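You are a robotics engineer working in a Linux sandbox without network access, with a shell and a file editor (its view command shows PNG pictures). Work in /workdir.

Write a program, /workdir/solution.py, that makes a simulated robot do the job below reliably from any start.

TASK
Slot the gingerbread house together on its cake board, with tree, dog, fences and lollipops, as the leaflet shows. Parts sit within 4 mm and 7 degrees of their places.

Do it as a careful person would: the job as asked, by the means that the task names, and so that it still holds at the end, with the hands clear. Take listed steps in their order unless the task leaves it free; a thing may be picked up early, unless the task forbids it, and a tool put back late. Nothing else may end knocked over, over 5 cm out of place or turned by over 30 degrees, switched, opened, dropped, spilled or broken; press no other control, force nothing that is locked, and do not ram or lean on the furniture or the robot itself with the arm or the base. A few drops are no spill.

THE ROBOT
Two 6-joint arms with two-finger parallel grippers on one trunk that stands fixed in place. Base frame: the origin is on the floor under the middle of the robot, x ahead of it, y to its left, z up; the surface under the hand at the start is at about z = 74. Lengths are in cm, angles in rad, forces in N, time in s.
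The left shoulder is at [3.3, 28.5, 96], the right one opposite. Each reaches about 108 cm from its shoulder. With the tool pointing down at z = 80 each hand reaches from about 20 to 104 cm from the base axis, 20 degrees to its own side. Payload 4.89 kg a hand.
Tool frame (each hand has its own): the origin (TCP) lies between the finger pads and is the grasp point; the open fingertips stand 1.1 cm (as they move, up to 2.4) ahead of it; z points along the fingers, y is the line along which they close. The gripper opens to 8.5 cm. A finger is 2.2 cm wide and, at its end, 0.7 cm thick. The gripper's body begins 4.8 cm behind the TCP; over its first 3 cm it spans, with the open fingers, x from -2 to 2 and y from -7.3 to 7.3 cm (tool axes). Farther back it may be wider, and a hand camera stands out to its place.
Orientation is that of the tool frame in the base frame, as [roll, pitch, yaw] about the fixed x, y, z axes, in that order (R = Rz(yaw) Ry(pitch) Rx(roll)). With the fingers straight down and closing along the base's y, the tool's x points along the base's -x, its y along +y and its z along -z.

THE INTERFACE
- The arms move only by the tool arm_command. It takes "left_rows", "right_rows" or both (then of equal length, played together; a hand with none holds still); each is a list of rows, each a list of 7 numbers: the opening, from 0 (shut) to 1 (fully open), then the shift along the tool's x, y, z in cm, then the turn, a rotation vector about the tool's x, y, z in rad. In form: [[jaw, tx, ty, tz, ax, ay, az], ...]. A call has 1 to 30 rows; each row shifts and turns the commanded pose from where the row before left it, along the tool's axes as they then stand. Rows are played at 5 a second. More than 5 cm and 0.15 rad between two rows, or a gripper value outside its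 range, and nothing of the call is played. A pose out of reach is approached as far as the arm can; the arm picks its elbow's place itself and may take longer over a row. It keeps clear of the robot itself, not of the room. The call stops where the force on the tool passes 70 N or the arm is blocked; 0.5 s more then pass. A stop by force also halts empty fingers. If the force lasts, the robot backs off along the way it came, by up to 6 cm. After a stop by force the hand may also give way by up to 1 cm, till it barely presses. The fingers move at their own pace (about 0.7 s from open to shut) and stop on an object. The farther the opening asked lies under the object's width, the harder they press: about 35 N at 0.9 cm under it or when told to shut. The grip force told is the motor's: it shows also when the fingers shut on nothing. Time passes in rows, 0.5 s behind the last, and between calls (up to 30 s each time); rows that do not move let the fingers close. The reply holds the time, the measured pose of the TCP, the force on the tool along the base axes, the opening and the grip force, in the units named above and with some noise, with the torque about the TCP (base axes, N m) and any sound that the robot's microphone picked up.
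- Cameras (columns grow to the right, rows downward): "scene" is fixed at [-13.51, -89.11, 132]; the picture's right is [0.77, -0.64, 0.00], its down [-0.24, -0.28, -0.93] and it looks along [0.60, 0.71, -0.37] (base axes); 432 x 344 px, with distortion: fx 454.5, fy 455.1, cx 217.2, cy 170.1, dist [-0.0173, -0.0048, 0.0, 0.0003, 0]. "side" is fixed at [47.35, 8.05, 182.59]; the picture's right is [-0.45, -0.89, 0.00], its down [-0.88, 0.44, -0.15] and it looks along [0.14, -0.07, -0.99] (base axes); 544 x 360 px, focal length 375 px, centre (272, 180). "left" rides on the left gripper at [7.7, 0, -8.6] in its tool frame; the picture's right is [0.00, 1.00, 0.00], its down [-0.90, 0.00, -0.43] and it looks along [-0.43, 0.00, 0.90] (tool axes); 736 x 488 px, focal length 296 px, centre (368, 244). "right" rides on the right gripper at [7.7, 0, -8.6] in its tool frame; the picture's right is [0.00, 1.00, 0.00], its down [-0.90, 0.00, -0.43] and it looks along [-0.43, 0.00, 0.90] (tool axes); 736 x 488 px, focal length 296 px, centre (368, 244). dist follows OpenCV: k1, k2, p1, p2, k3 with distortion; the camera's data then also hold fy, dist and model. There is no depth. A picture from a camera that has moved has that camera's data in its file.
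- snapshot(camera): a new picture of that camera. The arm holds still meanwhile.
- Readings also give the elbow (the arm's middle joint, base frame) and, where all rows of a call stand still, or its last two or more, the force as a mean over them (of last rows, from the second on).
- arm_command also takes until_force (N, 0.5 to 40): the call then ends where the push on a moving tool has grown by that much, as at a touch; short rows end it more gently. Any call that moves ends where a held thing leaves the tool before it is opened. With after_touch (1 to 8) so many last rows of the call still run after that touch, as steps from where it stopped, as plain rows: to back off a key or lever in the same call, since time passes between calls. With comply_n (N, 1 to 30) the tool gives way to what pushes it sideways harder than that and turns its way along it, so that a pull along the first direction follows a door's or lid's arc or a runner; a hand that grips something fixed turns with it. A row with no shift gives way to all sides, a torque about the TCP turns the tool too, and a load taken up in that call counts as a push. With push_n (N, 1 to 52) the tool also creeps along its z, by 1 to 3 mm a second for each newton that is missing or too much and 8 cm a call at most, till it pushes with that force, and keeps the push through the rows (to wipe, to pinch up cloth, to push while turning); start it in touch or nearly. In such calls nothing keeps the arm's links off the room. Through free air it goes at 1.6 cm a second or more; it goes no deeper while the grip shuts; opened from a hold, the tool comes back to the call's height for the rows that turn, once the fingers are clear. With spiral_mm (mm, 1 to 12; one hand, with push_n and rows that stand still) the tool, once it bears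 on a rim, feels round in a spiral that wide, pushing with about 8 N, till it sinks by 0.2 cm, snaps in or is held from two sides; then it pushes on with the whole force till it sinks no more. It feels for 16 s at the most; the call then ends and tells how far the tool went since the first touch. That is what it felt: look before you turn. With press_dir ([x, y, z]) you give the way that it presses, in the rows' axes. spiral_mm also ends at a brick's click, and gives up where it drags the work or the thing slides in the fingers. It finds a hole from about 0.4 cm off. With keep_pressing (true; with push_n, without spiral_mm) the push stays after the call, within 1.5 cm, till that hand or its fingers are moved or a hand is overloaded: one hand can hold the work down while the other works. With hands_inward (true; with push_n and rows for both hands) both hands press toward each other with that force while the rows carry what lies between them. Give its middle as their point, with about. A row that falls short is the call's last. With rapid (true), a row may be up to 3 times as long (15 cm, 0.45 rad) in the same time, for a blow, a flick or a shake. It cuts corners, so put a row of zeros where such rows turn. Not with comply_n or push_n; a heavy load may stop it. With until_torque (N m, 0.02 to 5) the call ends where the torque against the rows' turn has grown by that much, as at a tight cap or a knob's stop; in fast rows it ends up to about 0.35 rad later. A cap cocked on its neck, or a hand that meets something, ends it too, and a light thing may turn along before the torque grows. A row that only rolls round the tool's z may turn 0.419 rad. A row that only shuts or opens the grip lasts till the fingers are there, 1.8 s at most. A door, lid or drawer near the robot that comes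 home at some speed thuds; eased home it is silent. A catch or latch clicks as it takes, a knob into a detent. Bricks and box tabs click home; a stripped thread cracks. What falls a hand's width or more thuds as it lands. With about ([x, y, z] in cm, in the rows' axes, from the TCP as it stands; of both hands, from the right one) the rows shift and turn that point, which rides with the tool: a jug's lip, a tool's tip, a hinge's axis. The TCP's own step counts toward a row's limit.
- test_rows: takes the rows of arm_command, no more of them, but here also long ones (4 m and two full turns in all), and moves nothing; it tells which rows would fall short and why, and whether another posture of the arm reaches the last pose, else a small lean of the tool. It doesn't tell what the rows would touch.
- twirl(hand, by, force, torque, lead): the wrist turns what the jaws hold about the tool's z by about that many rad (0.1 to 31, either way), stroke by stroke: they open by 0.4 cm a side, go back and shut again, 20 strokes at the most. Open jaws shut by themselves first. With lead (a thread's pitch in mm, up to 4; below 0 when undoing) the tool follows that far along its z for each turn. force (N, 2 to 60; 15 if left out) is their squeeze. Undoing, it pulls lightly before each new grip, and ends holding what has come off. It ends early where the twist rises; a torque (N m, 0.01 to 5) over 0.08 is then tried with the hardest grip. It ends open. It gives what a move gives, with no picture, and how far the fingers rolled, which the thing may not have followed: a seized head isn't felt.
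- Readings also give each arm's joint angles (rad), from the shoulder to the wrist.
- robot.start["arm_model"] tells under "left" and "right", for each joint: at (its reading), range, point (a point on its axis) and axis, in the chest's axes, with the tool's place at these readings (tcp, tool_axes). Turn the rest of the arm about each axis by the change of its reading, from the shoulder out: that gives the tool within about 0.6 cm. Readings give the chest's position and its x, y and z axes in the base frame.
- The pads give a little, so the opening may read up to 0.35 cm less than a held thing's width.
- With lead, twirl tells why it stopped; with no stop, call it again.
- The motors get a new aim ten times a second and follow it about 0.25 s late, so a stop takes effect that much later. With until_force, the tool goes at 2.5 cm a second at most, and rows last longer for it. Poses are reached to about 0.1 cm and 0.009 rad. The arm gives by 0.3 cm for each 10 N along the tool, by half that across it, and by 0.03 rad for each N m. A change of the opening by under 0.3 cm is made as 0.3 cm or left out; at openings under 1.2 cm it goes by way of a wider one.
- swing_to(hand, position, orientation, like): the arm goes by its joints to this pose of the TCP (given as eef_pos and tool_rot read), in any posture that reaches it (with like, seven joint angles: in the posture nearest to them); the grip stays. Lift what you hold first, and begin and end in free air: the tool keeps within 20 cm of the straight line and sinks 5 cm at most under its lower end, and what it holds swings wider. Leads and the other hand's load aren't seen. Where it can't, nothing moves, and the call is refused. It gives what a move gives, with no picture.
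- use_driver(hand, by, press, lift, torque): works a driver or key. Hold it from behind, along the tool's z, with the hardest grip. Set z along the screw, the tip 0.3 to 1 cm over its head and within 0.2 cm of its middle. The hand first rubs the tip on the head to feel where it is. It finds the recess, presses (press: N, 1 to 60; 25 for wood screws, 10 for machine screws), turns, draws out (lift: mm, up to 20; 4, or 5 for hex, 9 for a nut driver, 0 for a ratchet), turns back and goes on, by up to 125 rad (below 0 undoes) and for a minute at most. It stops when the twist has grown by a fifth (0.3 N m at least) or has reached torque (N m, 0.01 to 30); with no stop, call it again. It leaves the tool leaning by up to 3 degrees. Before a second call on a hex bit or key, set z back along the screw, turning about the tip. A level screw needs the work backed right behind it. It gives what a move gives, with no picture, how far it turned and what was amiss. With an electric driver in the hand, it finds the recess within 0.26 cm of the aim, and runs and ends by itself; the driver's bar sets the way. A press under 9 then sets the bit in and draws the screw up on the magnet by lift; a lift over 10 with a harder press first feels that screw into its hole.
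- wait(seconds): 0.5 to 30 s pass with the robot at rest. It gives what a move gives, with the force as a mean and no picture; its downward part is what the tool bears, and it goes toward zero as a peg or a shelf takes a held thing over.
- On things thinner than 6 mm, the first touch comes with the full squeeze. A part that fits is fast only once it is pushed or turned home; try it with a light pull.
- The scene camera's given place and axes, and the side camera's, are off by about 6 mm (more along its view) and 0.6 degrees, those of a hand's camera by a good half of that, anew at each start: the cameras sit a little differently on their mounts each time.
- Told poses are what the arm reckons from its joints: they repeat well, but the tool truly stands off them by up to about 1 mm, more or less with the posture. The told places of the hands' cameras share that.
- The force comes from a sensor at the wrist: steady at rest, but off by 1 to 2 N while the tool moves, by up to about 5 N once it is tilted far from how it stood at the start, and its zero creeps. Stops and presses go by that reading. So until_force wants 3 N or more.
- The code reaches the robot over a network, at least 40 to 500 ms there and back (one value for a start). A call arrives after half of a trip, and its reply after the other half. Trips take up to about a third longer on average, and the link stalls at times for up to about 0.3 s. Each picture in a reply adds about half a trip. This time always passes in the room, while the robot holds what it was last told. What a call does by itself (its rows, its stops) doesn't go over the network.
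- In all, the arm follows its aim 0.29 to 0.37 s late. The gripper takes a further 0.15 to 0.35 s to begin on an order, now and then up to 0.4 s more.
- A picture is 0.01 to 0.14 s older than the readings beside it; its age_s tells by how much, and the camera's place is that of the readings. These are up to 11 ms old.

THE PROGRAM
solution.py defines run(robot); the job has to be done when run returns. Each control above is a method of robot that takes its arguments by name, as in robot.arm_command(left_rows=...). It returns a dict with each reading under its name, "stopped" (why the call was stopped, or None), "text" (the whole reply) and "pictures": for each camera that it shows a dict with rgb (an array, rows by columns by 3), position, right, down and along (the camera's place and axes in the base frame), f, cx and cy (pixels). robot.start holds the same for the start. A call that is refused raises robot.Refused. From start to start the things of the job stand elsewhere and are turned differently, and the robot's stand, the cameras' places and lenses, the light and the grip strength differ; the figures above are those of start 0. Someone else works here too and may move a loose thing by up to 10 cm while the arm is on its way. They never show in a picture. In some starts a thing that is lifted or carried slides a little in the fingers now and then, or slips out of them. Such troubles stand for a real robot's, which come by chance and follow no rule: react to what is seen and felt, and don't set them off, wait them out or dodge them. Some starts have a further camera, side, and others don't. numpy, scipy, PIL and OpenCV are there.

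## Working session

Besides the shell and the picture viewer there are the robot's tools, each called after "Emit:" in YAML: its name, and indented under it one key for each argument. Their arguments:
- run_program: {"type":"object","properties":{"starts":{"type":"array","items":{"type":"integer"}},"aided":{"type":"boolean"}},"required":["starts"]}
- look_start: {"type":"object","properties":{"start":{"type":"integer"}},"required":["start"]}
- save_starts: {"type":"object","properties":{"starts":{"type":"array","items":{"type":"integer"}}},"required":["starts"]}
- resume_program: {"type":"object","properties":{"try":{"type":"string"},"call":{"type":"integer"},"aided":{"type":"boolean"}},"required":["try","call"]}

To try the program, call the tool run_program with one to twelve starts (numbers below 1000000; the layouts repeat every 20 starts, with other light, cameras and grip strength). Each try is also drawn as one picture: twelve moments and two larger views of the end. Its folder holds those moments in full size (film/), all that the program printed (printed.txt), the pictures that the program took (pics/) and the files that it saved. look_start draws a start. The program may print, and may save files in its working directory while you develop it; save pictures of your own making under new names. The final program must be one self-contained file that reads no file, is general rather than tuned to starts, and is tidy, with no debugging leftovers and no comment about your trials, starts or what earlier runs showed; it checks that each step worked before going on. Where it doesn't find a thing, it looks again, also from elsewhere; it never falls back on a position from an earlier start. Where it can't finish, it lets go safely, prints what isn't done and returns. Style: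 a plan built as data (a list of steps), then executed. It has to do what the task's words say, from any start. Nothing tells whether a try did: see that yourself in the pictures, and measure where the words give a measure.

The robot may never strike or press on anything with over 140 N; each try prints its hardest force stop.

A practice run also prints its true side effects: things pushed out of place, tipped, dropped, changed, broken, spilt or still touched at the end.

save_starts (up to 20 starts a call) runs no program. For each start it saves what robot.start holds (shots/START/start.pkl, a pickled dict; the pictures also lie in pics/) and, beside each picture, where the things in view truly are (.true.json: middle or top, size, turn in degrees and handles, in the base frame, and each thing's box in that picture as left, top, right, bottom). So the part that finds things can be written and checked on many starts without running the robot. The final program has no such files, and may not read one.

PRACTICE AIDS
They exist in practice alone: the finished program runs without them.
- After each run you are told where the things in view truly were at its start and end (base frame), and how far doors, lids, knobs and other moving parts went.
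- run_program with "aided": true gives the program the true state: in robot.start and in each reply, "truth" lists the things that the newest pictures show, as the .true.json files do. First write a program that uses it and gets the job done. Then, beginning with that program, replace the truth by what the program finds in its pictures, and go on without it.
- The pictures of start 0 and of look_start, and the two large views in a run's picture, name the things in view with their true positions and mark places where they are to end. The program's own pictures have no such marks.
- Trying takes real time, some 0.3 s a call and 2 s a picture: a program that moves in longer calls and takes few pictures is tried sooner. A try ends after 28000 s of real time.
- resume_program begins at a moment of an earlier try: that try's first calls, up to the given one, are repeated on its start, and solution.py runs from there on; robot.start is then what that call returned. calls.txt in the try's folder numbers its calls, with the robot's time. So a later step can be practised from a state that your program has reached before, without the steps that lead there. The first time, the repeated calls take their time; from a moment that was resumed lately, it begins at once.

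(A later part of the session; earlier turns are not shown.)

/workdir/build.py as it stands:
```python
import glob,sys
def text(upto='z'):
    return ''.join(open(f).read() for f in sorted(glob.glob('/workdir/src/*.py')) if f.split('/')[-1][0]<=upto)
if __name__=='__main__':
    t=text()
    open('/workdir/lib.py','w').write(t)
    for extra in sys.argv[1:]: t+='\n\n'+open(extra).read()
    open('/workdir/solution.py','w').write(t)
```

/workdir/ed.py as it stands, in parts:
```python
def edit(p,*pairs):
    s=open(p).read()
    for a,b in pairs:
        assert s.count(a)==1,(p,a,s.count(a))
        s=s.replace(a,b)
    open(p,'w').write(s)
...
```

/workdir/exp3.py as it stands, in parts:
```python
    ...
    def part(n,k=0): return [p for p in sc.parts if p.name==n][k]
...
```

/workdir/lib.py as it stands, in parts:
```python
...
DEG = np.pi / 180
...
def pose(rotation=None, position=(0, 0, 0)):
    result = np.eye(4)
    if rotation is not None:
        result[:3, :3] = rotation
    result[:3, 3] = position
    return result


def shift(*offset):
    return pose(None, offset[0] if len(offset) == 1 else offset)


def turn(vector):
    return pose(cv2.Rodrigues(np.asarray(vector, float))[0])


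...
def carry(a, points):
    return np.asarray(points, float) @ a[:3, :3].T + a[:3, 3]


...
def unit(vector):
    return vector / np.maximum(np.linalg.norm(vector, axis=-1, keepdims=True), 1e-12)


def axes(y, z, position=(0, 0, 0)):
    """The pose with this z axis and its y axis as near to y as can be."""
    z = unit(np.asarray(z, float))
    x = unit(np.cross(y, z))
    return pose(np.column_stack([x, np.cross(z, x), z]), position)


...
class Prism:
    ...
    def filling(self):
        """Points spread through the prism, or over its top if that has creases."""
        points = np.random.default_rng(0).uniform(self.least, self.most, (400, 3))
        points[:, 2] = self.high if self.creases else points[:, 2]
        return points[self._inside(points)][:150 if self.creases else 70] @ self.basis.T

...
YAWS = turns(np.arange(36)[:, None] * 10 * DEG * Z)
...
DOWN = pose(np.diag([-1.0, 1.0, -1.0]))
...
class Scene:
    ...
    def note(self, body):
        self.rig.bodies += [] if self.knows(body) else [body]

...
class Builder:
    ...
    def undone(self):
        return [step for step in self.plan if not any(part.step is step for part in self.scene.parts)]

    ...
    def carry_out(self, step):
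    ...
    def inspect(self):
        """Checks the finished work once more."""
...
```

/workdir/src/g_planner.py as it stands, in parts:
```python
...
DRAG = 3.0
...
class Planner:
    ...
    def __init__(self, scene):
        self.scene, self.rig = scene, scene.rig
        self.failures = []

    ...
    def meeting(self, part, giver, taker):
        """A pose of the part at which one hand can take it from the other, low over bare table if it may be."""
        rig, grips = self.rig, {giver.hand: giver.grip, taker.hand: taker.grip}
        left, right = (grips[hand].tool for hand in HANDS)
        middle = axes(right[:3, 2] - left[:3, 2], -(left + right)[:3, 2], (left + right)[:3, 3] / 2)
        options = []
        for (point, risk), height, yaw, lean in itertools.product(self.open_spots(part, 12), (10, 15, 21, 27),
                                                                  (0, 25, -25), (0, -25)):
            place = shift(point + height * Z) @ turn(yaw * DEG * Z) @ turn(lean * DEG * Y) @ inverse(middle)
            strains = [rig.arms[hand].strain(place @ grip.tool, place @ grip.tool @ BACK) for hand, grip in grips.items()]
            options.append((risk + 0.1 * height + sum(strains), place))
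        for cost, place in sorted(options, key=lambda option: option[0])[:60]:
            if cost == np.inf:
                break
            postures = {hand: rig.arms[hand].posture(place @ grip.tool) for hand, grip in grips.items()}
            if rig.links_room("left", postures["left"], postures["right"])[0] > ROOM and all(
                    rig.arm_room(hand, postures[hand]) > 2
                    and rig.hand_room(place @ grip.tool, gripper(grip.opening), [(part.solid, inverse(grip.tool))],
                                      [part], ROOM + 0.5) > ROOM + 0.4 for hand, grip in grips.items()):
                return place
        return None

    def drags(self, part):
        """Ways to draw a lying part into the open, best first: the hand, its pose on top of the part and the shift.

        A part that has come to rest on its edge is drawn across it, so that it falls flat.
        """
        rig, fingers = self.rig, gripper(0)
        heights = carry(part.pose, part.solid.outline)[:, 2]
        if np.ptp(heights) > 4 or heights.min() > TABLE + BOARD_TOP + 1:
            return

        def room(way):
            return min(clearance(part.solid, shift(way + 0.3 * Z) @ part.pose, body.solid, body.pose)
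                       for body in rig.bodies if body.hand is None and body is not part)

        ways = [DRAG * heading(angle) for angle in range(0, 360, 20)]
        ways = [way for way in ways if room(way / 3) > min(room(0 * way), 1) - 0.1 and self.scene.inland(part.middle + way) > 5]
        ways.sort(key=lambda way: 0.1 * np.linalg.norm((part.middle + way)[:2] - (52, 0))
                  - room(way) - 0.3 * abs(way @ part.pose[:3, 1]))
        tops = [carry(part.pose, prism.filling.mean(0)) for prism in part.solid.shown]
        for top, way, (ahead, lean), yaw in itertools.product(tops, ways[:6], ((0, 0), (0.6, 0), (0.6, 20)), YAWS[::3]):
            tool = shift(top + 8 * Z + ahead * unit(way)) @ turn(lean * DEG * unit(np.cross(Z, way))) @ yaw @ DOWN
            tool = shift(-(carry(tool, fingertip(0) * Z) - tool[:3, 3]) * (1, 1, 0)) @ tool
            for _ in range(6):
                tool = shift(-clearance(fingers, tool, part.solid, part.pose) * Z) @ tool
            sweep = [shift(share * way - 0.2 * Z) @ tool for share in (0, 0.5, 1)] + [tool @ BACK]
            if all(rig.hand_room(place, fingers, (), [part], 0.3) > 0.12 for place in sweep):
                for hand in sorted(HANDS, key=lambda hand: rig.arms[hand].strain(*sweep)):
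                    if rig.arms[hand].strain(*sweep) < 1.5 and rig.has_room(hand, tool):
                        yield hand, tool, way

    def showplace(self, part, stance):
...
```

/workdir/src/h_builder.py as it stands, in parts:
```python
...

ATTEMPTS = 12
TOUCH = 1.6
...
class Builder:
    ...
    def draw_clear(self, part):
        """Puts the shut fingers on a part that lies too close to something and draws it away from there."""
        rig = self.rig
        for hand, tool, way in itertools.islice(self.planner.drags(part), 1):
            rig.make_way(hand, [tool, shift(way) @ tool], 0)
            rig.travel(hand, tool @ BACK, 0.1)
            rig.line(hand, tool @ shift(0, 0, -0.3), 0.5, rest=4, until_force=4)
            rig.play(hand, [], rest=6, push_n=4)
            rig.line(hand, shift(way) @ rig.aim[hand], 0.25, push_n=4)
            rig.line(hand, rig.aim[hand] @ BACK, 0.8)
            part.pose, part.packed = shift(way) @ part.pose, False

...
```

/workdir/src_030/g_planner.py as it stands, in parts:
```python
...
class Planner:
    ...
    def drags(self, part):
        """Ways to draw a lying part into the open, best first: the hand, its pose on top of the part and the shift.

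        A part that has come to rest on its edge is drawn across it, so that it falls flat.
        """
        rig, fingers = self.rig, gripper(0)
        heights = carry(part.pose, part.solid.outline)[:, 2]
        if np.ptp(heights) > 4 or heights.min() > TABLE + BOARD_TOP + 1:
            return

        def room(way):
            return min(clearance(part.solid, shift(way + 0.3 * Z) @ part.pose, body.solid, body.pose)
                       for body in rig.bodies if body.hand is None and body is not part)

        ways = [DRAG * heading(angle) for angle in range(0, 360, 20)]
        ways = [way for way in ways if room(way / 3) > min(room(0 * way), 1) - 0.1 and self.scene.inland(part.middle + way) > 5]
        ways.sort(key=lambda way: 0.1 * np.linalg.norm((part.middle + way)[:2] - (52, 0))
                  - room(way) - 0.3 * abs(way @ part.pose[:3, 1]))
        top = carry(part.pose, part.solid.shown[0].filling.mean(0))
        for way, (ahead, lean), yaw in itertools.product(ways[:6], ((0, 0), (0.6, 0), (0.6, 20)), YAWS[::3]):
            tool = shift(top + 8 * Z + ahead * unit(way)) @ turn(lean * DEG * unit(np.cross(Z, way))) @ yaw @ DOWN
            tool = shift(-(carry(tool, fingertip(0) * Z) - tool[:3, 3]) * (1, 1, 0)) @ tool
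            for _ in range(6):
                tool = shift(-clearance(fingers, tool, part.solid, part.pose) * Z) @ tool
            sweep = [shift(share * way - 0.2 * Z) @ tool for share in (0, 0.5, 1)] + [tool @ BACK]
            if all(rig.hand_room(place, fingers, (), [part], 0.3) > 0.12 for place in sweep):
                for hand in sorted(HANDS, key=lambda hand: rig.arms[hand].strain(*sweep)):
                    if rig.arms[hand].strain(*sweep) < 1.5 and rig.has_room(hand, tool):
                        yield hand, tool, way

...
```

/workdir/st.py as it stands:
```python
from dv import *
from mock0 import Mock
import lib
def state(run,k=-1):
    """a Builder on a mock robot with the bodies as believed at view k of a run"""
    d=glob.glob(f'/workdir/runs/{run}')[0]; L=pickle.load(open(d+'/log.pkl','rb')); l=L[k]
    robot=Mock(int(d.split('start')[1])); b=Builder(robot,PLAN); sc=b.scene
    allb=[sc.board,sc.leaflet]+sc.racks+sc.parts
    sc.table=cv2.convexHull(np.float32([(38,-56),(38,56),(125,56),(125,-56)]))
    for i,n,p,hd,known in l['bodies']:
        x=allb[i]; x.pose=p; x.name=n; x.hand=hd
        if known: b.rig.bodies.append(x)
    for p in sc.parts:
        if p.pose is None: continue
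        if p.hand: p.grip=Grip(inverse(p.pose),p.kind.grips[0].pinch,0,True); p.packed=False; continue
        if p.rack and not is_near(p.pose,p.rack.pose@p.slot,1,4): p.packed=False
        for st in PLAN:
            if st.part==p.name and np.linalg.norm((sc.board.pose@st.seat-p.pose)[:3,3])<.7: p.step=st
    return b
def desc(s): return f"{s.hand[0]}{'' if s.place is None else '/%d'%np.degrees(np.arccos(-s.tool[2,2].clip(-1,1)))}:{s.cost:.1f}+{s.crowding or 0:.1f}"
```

```bash
cd /workdir; cat src/b_models.py | sed -n 1,115p; cat ed.py; cat t34.py
```

```text
# ------------------------------------------------- the kit and the gripper

TABLE = 74.0
THICK = 0.7
SLOT_DEPTH = 1.4
BOARD_TOP = 2.6
RACK_TOP = 2.0
RACK_DEPTH = 1.5
PITCH = 35 * DEG


def plate(*rings, tone="biscuit"):
    """A biscuit standing on the middle of its lower edge, its faces toward +y and -y."""
    return Solid([Prism(rings, -THICK / 2, THICK / 2, tone, UPRIGHT)], 0.3)


GABLE = plate(mirrored([(7.0, 0), (7.2, 0.3), (7.2, 8.16), (6.2, 8.86), (6.0, 8.4), (6.0, 5.0), (5.2, 5.0),
                        (5.2, 9.1), (5.05, 9.66), (4.1, 10.33), (4.58, 11.05), (4.56, 11.45), (4.02, 11.83),
                        (3.65, 11.72), (3.12, 11.02), (0, 13.2)]))
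WALL = plate(mirrored([(0, 0), (3.4, 0), (3.6, 0.5), (3.6, 3.5), (4.4, 3.5), (4.4, 0.5), (4.6, 0), (5.7, 0),
                       (5.7, 7.0)]))
FORKED_HALF = plate(mirrored([(3.0, 0), (3.2, 0.3), (3.2, 2.2), (2.1, 4.0), (2.65, 4.0), (1.45, 6.4), (1.95, 6.4),
                              (1.0, 8.4), (0.6, 8.4), (0.4, 7.9), (0.4, 5.2)]), tone="fir")
POINTED_HALF = plate(mirrored([(0, 3.8), (0.4, 3.8), (0.4, 0.5), (0.6, 0), (3.2, 0), (3.2, 0.7), (2.1, 2.5),
                               (2.65, 2.5), (1.45, 4.9), (1.95, 4.9), (0.75, 7.0), (1.2, 7.0), (0, 9.4)]), tone="fir")
DOG = plate([(-2.6, 0), (2.6, 0), (2.8, 0.3), (2.8, 1.6), (2.0, 1.6), (2.1, 3.8), (3.0, 5.1), (2.6, 5.3), (1.7, 4.4),
             (-0.8, 4.4), (-0.95, 5.6), (-1.3, 6.7), (-1.9, 6.0), (-3.4, 5.3), (-3.3, 4.6), (-2.2, 4.4), (-2.0, 1.6),
             (-2.8, 1.6), (-2.8, 0.3)], box(-1.1, 1.1, 1.6, 2.8))
FENCE = plate(mirrored([(2.6, 0), (2.8, 0.3), (2.8, 3.6), (1.93, 4.5), (0.96, 3.6), (0, 4.5)]))
ROOF = Solid([Prism([clipped(8.6, 12.8, 0.15), centred(0, 4, 1.3, 1.0), centred(0, -4, 1.3, 1.0)],
                    0, THICK, "biscuit"),
              Prism([circle(0, 0, 1.0)], THICK, 1.9), Prism([circle(0, 0, 0.7)], 1.9, 2.6)], 0.4)
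STICK = Solid([Prism([circle(0, 0, 0.7)], -5.5, 5.5, "mint", UPRIGHT)])
LOLLIPOP_HEAD = 5.9


def lollipop(tone):
    """A lollipop standing on its tip, its faces toward +y and -y."""
    return Solid([Prism([circle(0, LOLLIPOP_HEAD, 1.48, 32)], -0.4, 0.4, tone, UPRIGHT),
                  Prism([circle(0, 0, 0.3)], 0.0, 4.45, "stem"),
                  Prism([circle(0, LOLLIPOP_HEAD, 1.0, 8)], -0.5, 0.5, None, UPRIGHT)], 0.25)


HOUSE_X, FRONT_Y, BACK_Y = 6.0, -1.2, 6.8
BOARD_SLOTS = [(HOUSE_X, FRONT_Y, 14.5), (HOUSE_X, BACK_Y, 14.5), (-10.5, 5.2, 6.5), (-7.5, -2.2, 5.7),
               (-11.8, -8.2, 5.7), (-5.0, -8.2, 5.7)]
BOARD_HOLES = [(1.6, -7.8), (10.4, -7.8)]
BOARD_SWEETS = [(HOUSE_X, -4.4), (HOUSE_X, -6.8), (HOUSE_X, -9.2)]
BOARD = Solid([Prism([clipped(32, 21, 0.3)] + [centred(x, y, length, 0.75) for x, y, length in BOARD_SLOTS]
                     + [circle(x, y, 0.35, 12) for x, y in BOARD_HOLES], -SLOT_DEPTH, 0, "white", creases=True),
               Prism([clipped(32.6, 21.6, 0.3)], -BOARD_TOP, -SLOT_DEPTH)]
              + [Prism([circle(x, y, 0.9, 8)], 0, 0.2) for x, y in BOARD_SWEETS], 0.5)


def rack(rows, holes=()):
    rings = [centred(0, 0, 17, 20)] + [centred(0, y, 15.1, 0.82) for y in rows] + [circle(*h, 0.35, 12) for h in holes]
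    return Solid([Prism(rings, -RACK_DEPTH, 0, "wood", creases=True),
                  Prism([centred(0, 0, 17, 20)], -RACK_TOP, -RACK_DEPTH)], 0.6)


HOUSE_ROWS, GARDEN_ROWS = (-7.5, -2.5, 2.5, 7.5), (-8.0, -4.0, 0.0, 4.0)
HOUSE_RACK = rack(HOUSE_ROWS)
GARDEN_RACK = rack(GARDEN_ROWS, [(-4, 8), (4, 8)])

LEAFLET = Solid([Prism([[(0, 0), (19.3, 0), (16.0, 26.5), (14.5, 26.5)]], -21, 21, None, UPRIGHT)], 0.7)
SHEET = Solid([Prism([box(0, 30.2, -21, 21)], -0.1, 0, "paper", turn(-61.3 * DEG * Y)[:3, :3])], 1.0)

FULL_OPENING = 8.5


def fingertip(opening):
    """How far the fingertips stand ahead of the TCP."""
    return np.sqrt(33.05 - (opening / 2 - 0.55) ** 2) - 3.33


def link(a, b, radius):
    a, b = np.array(a), np.array(b)
    along = unit(b - a) * radius
    across = np.array([-along[1], along[0]])
    return [a - along / 2 + across, a - along, a - along / 2 - across,
            b + along / 2 - across, b + along, b + along / 2 + across]


@functools.lru_cache(None)
def _gripper(opening, margin, filled):
    y, tip = opening / 2, fingertip(opening)
    pivot, outer = np.array([y + 0.77, tip - 4.45]), np.array([y + 2.57, tip - 5.1])
    swing = np.arctan2(3.7, 4.4) - np.arctan2(pivot[0] - 1.32, pivot[1] + 7.76)
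    knee = np.array([3.06, -8.36]) + 3.17 * np.array([np.cos(swing - 0.12), np.sin(swing - 0.12)])
    finger = [(box(y, y + 0.7 + margin, tip - 3.8, tip + margin), 1.1),
              ([(y + 0.6, tip - 0.6), (y + 1.1 + margin, tip - 0.6), (y + 1.5 + margin, tip - 1.3),
                (y + 1.6 + margin, tip - 3.6), (y + 3.0 + margin, tip - 4.7), (y + 0.6, tip - 5.0)], 0.75),
              (link(pivot, (1.32, -7.76), 0.65 + margin), 1.95),
              (link(outer, knee, 0.6 + margin), 1.35),
              (link(knee, (3.06, -8.36), 0.65 + margin), 0.9)]
    prisms = [Prism([np.array(ring) * (side, 1)], -half - margin, half + margin, None, SIDEWAYS)
              for ring, half in finger for side in (1, -1)]
    prisms += [Prism([centred(0, 0, 6.0 + 2 * margin, 7.5)], -9.5, -6.5 + margin),
               Prism([circle(0, 0, 3.9, 12)], -20, -9.5)]
    if not margin:
        prisms += [Prism([box(6.3, 10.6, -2.2, 2.2)], -12.6, -7.9), Prism([box(3, 7, -1, 1)], -13.5, -10.5),
                   Prism([box(-5.5, -3, -1.9, 1.9)], -12.2, -8.2)]
    if filled:
        prisms += [Prism([centred(0, 0, 2.2, opening + 1)], -6.5, fingertip(0))]
    return Solid(prisms, 0.8)


def gripper(opening, margin=0.0, filled=False):
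    """The gripper in its tool frame.

    With a margin it is widened and lacks its camera and the box opposite; filled, it takes in what the fingers sweep as they shut.
    """
    return _gripper(round(float(np.clip(opening, 0, FULL_OPENING)) * 5) / 5, margin, filled)
def edit(p,*pairs):
    s=open(p).read()
    for a,b in pairs:
        assert s.count(a)==1,(p,a,s.count(a))
        s=s.replace(a,b)
    open(p,'w').write(s)
def between(p,a,b,new):
    s=open(p).read(); i=s.index(a); j=s.index(b,i) if b else len(s); open(p,'w').write(s[:i]+new+s[j:])
from st import *
b=state('030_start9',176); sc=b.scene; p=sc.parts[12]; p.step=None; p.hand=None; sc.note(p)
d=unit(np.array([.79,.61,0])); p.pose=axes(Z,d,np.array([54.65,-8.92,77.1])); p.pose=p.pose@shift(-p.solid.middle); print(p.middle,p.pose[:3,2])
for k in range(4):
    t=time.time(); g,c=b.planner.course(p,PLAN[-1]); print('course',c and [desc(s) for s in c],time.time()-t)
    if c: break
    t=time.time(); r=next(b.planner.drags(p),None); print('drag',time.time()-t)
    if r is None: break
    h,T,w=r; print(h,T[:3,3].round(2),T[:3,2].round(2),T[:3,0].round(2),w.round(2)); p.pose=shift(w)@p.pose
```

```bash
cd /workdir; python3 - <<'E'
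from ed import *
edit('src/g_planner.py',
('''        tops = [carry(part.pose, prism.filling.mean(0)) for prism in part.solid.shown]
        for top, way, (ahead, lean), yaw in itertools.product(tops, ways[:6], ((0, 0), (0.6, 0), (0.6, 20)), YAWS[::3]):
            tool = shift(top + 8 * Z + ahead * unit(way)) @ turn(lean * DEG * unit(np.cross(Z, way))) @ yaw @ DOWN
''','''        top = carry(part.pose, part.solid.shown[0].filling.mean(0))
        touches = [(top + ahead * unit(way), way, lean) for way in ways[:6] for ahead, lean in ((0, 0), (0.6, 0), (0.6, 20))]
        touches += [(carry(part.pose, up * Z), -DRAG * unit(part.pose[:3, 2] * (1, 1, 0)), lean)
                    for up in (1.5, 0.6) for lean in (0, 20) if part.kind.slight]
        for (point, way, lean), yaw in itertools.product(touches, YAWS[::3]):
            if any(np.linalg.norm(point - was) < 0.3 and way @ went > 0.9 * DRAG ** 2 for was, went in self.drawn):
                continue
            tool = shift(point + 8 * Z) @ turn(lean * DEG * unit(np.cross(Z, way))) @ yaw @ DOWN
'''),
('''                        yield hand, tool, way
''','''                        self.drawn.append((point, way))
                        return hand, tool, way
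        return None
'''),
('''    def drags(self, part):
        """Ways to draw a lying part into the open, best first: the hand, its pose on top of the part and the shift.

        A part that has come to rest on its edge is drawn across it, so that it falls flat.
''','''    def drag(self, part):
        """A way not tried yet to draw a lying part into the open: the hand, its pose on top of the part and the shift.

        A part that has come to rest on its edge is drawn across it, so that it falls flat.
        A lollipop whose head is out of reach is drawn along by its stem.
'''),
('''            return

        def room(way)''','''            return None

        def room(way)'''),
('self.failures = []','self.failures, self.drawn = [], []'))
edit('src/h_builder.py',('''        for hand, tool, way in itertools.islice(self.planner.drags(part), 1):
''','''        for hand, tool, way in filter(None, [self.planner.drag(part)]):
'''))
E
sed -i 's/next(b.planner.drags(p),None)/b.planner.drag(p)/' t34.py; python3 build.py; python3 t34.py; cat exp11.py
```

```text
[54.65 -8.92 77.1 ] [0.792 0.611 0.   ]
course None 25.904061317443848
drag 2.962618827819824
right [ 52.27 -10.76  79.92] [ 0.27  0.21 -0.94] [-0.96  0.03 -0.27] [-2.37 -1.83 -0.  ]
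course ['r/25:1.0+1.9', 'r/25:1.0+1.9', 'l/36:1.0+1.9', 'l/53:1.7+0.0'] 19.661916971206665
def run(robot):
    np.set_printoptions(precision=2,suppress=True,linewidth=200)
    r=Rig(robot); r.floor=TABLE+16; rnd=np.random.default_rng(0); way=Z
    r.park('left'); h='right'; res={}
    for k in range(8):
        lean=(0,53)[k%2]
        G=shift(rnd.uniform(48,65),rnd.uniform(-20,5),104)@turn(rnd.uniform(-1.5,1.5)*Z)@turn(lean*DEG*Y)@DOWN
        if r.arms[h].posture(G) is None: continue
        tip=carry(inverse(G),G[:3,3]-6*Z)[None]
        for mode in ('full','shift','shift0'):
            r.travel(h,shift(3,2,2)@turn(0.02*Z)@G,4); r.line(h,shift(0,0,1)@G,1.5,rest=4); r.true_up(h)
            order=G; seq=[]
            for it in range(4):
                r.line(h,shift((0.5 if mode!='shift0' else 0.25)*way)@order,1.0); r.line(h,order,0.25,rest=4)
                miss=(carry(r.tool(h),tip)-carry(G,tip))[0]; seq.append(np.hypot(*miss[:2]))
                if seq[-1]<0.03: break
                order=order@between(np.eye(4),inverse(r.tool(h))@G,0.8) if mode=='full' else shift(-0.7*miss)@order
            r.line(h,shift(-0.3*way)@r.aim[h],0.2,rest=4)
            m=(carry(r.tool(h),tip)-carry(G,tip))[0]
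            res.setdefault(mode,[]).append((len(seq),seq[-1],np.hypot(*m[:2]),abs(m[2]+.3)))
            print(k,lean,mode,np.array(seq),'then %.2f'%np.hypot(*m[:2]),file=open('out.txt','a'))
    for m in res: print(m,np.sqrt(np.mean(np.square(res[m]),0)).round(3))
```

```bash
cd /workdir; cat > exp13.py <<'E'
def _go(b):
    q=b.scene.parts[12]; q.step=None; q.hand=None; q.pose=axes(Z,unit(np.array([.79,.61,0])),np.array([54.63,-8.89,77.1]))@shift(-q.solid.middle); b.scene.note(q)
    for step in b.undone(): b.carry_out(step)
    b.inspect()
E
python3 mkres.py 030_start9 854 exp13.py
```

```text
view 175 call 854 [('yellow lollipop', 'left')]
```

Emit:
resume_program:
  try: "030_start9"
  call: 854
  aided: true

```text
start 9: the program ran to its end; ended at 3125 s after 195 calls; force stops 0; side effects: none; picture: runs/037_start9/film.png
truly, at the start (base frame, cm): cake board middle [59.3, -0.2, 75.3], turned -89.0 degrees; window gable middle [75.3, 26.5, 81.1], turned -90.0 degrees; door gable middle [70.3, 26.6, 81.1], turned -90.0 degrees; gingerbread wall middle [60.3, 26.6, 78.0], turned -90.0 degrees; gingerbread wall middle [65.3, 26.6, 78.0], turned -90.0 degrees; roof panel middle [46.2, 39.3, 75.3], turned -164.0 degrees; roof panel middle [46.8, -37.0, 75.3], turned -10.0 degrees; peppermint stick middle [39.7, -4.8, 74.7], turned 171.0 degrees; forked tree half middle [72.5, -26.3, 78.7], turned -101.0 degrees; pointed tree half middle [71.1, -34.0, 79.2], turned -101.0 degrees; gingerbread dog middle [67.9, -29.2, 77.8], turned -101.0 degrees; gingerbread fence middle [64.7, -24.8, 76.7], turned -101.0 degrees; gingerbread fence middle [63.2, -32.5, 76.7], turned -101.0 degrees; red lollipop middle [49.4, -25.2, 74.5], turned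 -67.0 degrees; yellow lollipop middle [76.3, -14.7, 74.5], turned -99.0 degrees; biscuit rack middle [67.9, -29.4, 75.0], turned -101.0 degrees
truly, at the end (base frame, cm): cake board middle [59.3, -0.2, 75.3], turned -89.0 degrees; window gable middle [66.3, -6.0, 81.8], turned -89.0 degrees; door gable middle [58.3, -6.2, 81.8], turned -89.0 degrees; gingerbread wall middle [62.5, -11.7, 80.1], turned -178.0 degrees; gingerbread wall middle [62.1, -0.6, 80.1], turned 1.0 degrees; roof panel middle [62.2, -1.7, 86.9], turned -89.0 degrees; roof panel middle [62.3, -10.5, 86.9], turned 91.0 degrees; peppermint stick middle [62.3, -6.1, 89.3], turned 91.0 degrees; forked tree half middle [64.3, 10.4, 79.4], turned -88.0 degrees; pointed tree half middle [64.2, 10.4, 81.3], turned -179.0 degrees; gingerbread dog middle [57.0, 7.5, 78.6], turned -89.0 degrees; gingerbread fence middle [51.0, 4.6, 77.5], turned -89.0 degrees; gingerbread fence middle [50.8, 11.4, 77.5], turned -89.0 degrees; red lollipop middle [51.6, -2.0, 78.9], turned 93.0 degrees; yellow lollipop middle [51.8, -10.7, 78.9], turned -88.0 degrees
yellow lollipop: no grip had room to take the yellow lollipop to its seat
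yellow lollipop: no grip had room to take the yellow lollipop to its seat
yellow lollipop: the right hand can't reach where it has to go
undone []
```

```bash
cd /workdir; grep -v ' fit ' runs/037_start9/trace.txt | cut -c1-220 | head -120
```

```text
[0] carry_out yellow lollipop t=2364 cpu=1
[0]  locate yellow lollipop
[4]   -> [54.78 -8.76 77.08] vs truth [ 0.08  0.14 -0.02] tilt 90
[4]  chain  cpu 25.6
[4]  draw_clear yellow lollipop
[11]  recover
[11]  locate yellow lollipop
[15]   hunt yellow lollipop
[25]    has_moved cake board
[25]     -> False
[25]    has_moved garden rack
[25]     -> False
[25]    has_moved house rack
[25]     -> False
[25]    find_part yellow lollipop
[25]     -> True vs truth [-0.01 -0.06 -0.02] tilt 90
[30]   -> [53.69 -9.78 77.08] vs truth [-0.11 -0.08 -0.02] tilt 90
[30]  chain  cpu 26.0
[30]  draw_clear yellow lollipop
[39]   SHORT right [-0.16 -0.05 0.88][ 0. -0.2 0.1] [ 2.5 -0.1  4.2] 12 () {'push_n': 4} .138] right_contact_force: [2.5, -0.1, 4.2] right_wrist_torque: [-0.14, -0.11, -0.07] right_grip_width: 0.0 right_grasp_force: 21.0
[40]  recover
[40]  locate yellow lollipop
[46]   hunt yellow lollipop
[58]    has_moved cake board
[58]     -> False
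[58]    has_moved garden rack
[58]     -> False
[58]    has_moved house rack
[58]     -> False
[58]    find_part yellow lollipop
[58]     -> True vs truth [-0.16 -0.   -0.02] tilt 90
[63]   -> [53.72 -9.63 77.08] vs truth [-0.08  0.07 -0.02] tilt 90
[63]  chain STOPOVER l/53:w3.0:3.0+1.9 r/51:w3.0:3.4+0.0 cpu 27.0
[68]  has_moved yellow lollipop
[68]   -> False
[68]  sighted
[68]   -> [-0.04 -0.01 -0.07][-0. -0.5 -0. ]
[68]  grasp yellow lollipop left
[71]   seq 2.89>2.93/2.2
[71]   pinch True tries 1 err before [ 0.03 -0.03 0.03][-0.1 0.1 -0.4] moved [ 0. 0. -0.][ 0. -0. -0.] dF [0.1 0.  0.3]
[71]   -> width 2.93 grip 2.2 [-0.9  1.6  1. ]
[72]  chain STOPOVER l:w3.0:0.0+0.0 r/51:w3.0:3.4+0.0 cpu 19.6
[72]  hand_over yellow lollipop
[84]   gauge yellow lollipop
[84]    -> vs truth [-0.07 -0.08  0.13] tilt 101
[84]   TROUBLE the right hand can't reach where it has to go
[84]  recover
[85]  chain STOPOVER l:w3.0:0.0+0.0 r/51:w3.0:3.4+0.0 cpu 20.0
[85]  hand_over yellow lollipop
[92]   gauge yellow lollipop
[92]    -> vs truth [-0.05 -0.02  0.12] tilt 99
[94]   sighted
[94]    -> [-0.05 0.03 0.03][-0.  0.3 -0. ]
[94]   grasp yellow lollipop right
[105]    seq 2.89>2.95/0.8 2.89>2.93/1.3 2.89>2.95/1.1 2.89>2.95/0.6 2.89>2.93/1.4
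[105]    pinch True tries 5 err before [-0.08 -0.06 -0. ][-0.2 0.2 -0.1] moved [ 0.  0.04 -0.01][-0.1 0.  0. ] dF [ 0.4  0.3 -0.3]
[105]    -> width 2.93 grip 1.4 [ 1.  2. -2.]
[110]  chain  r:w3.0:0.0+0.0 r/54:w3.0:3.1+1.9 l/36:w3.0:1.1+1.9 l/53:w3.0:1.7+0.0 cpu 4.3
[110]  lay_down yellow lollipop
[119]   gauge yellow lollipop
[119]    -> vs truth [-0.13 -0.04 -0.31] tilt 89
[122]   -> True
[122]  locate yellow lollipop
[126]   -> [ 48.13 -45.05  74.49] vs truth [-0.07  0.05 -0.01] tilt 90
[126]  chain  l/35:w3.0:1.1+1.9 l/53:w3.0:1.7+0.0 cpu 0.4
[129]  has_moved yellow lollipop
[129]   -> False
[129]  sighted
[129]   -> [-0.04 0.  -0.03][ 0.  0.2 -0. ]
[129]  grasp yellow lollipop left
[134]   seq 2.89>2.95/0.3 2.89>2.95/2.0
[134]   pinch True tries 2 err before [ 0.03 0.05 -0.05][-0.1 0.1 0. ] moved [-0.  -0.01 -0. ][-0. -0.1 -0. ] dF [ 0.  -0.1  0.2]
[134]   -> width 2.95 grip 2.0 [-1.2 -0.4  2.6]
[135]  chain  l:w3.0:0.0+0.0 l/53:w3.0:1.7+0.0 cpu 0.1
[135]  set_in yellow lollipop
[146]   gauge yellow lollipop
[146]    -> vs truth [-0.06  0.09  0.04] tilt 0
[157]   has_moved cake board
[157]    -> False
[157]   line_up
[157]    -> vs truth [-0.1  -0.07 -0.05] tilt 0
[157]   lower yellow lollipop
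[168]   creep 0.07
[170]   creep 0.06
[172]   creep 0.05
    -0.08  0.02  1.51 rot [-0.04 -0.07  0.06] F [ 0.7 -0.7 -0.4] g 2.0
     0.06  0.04  1.59 rot [-0.04 -0.07  0.06] F [ 0.1 -0.2 -0.4] g 1.2
     0.02 -0.03  1.56 rot [-0.04 -0.07  0.06] F [-0.2 -0.5 -0.2] g 1.8
    -0.07  0.02  1.52 rot [-0.04 -0.07  0.06] F [-0.2 -0.3 -0.3] g 1.9
    -0.05  0.01  1.12 rot [-0.04 -0.07  0.06] F [-0.  -0.5  0.4] g 1.6
    -0.06  0.03  0.83 rot [-0.04 -0.07  0.06] F [-0.1 -0.3 -0. ] g 1.9
    -0.06  0.03  0.28 rot [-0.04 -0.07  0.06] F [-0.4 -0.5 -0.3] g 1.5
    -0.07  0.02  0.00 rot [-0.04 -0.07  0.06] F [-0.7 -0.2  0.2] g 1.9
[175]   -> True
[180]  is_seated yellow lollipop
[180]   -> True vs truth [-0.12 -0.09 -0.02] tilt 0
[180] inspect
[191]  is_seated door gable
[191]   -> True vs truth [-0.13 -0.07  0.01] tilt 0
[191]  is_seated window gable
[191]   -> True vs truth [-0.13 -0.06 -0.  ] tilt 0
[191]  is_seated wall
[191]   -> True vs truth [-0.08  0.03 -0.  ] tilt 0
[191]  is_seated wall
[191]   -> True vs truth [-0.19 -0.06  0.  ] tilt 0
[191]  is_seated forked tree half
[191]   -> True vs truth [-0.16 -0.01 -0.01] tilt 0
[191]  is_seated pointed tree half
[191]   -> True vs truth [-0.05 -0.01 -0.01] tilt 0
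[191]  is_seated dog
[191]   -> True vs truth [-0.18 -0.1  -0.05] tilt 0
[191]  is_seated fence
[191]   -> True vs truth [-0.11 -0.05 -0.04] tilt 0
[191]  is_seated fence
[191]   -> True vs truth [-0.09 -0.05 -0.04] tilt 0
[191]  is_seated roof panel
[191]   -> True vs truth [-0.01 -0.02  0.04] tilt 35
[191]  is_seated roof panel
[191]   -> True vs truth [-0.13 -0.11  0.04] tilt 35
[191]  is_seated red lollipop
```

```bash
cd /workdir; sed -i 's/^ATTEMPTS = 12/ATTEMPTS = 16/' src/h_builder.py; python3 build.py devrun.py; rm -rf src_038; cp -r src src_038; cat summ.py
```

```text
import sys,re,glob
for run in sys.argv[1:]:
  for d in sorted(glob.glob(f'runs/{run}')):
    L=open(d+'/trace.txt').read().split('\n'); print(d[5:]); out=[]; cur=None
    for i,l in enumerate(L):
        m=re.match(r'\[(\d+)\] carry_out (.*) t=',l)
        if m: cur=dict(n=m.group(2)[:6],c=int(m.group(1)),g=None,rows=0,sets=0,tr=0,grip=''); out.append(cur)
        if not cur: continue
        if 'gauge' in l and cur['g'] is None:
            for k in L[i+1:i+6]:
                m=re.search(r'fit \[.*?\] (?!cake).*?=(\S+) \[(.*?)\]\[(.*?)\]',k)
                if m:
                    t=[float(x) for x in m.group(2).split()]; r=[float(x) for x in m.group(3).split()]
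                    cur['g']=f"{m.group(1)}({t[0]:.1f},{t[2]:.1f},{max(r,key=abs):.0f})"; break
        if re.match(r'    [ -]\d',l): cur['rows']+=1
        if ' set_in' in l: cur['sets']+=1
        if 'recover' in l: cur['tr']+=1
    print('  '+' | '.join(f"{c['n']} {c['g']} r{c['rows']}"+(f" S{c['sets']}" if c['sets']>1 else '')+(f" T{c['tr']}" if c['tr'] else '') for c in out))
```

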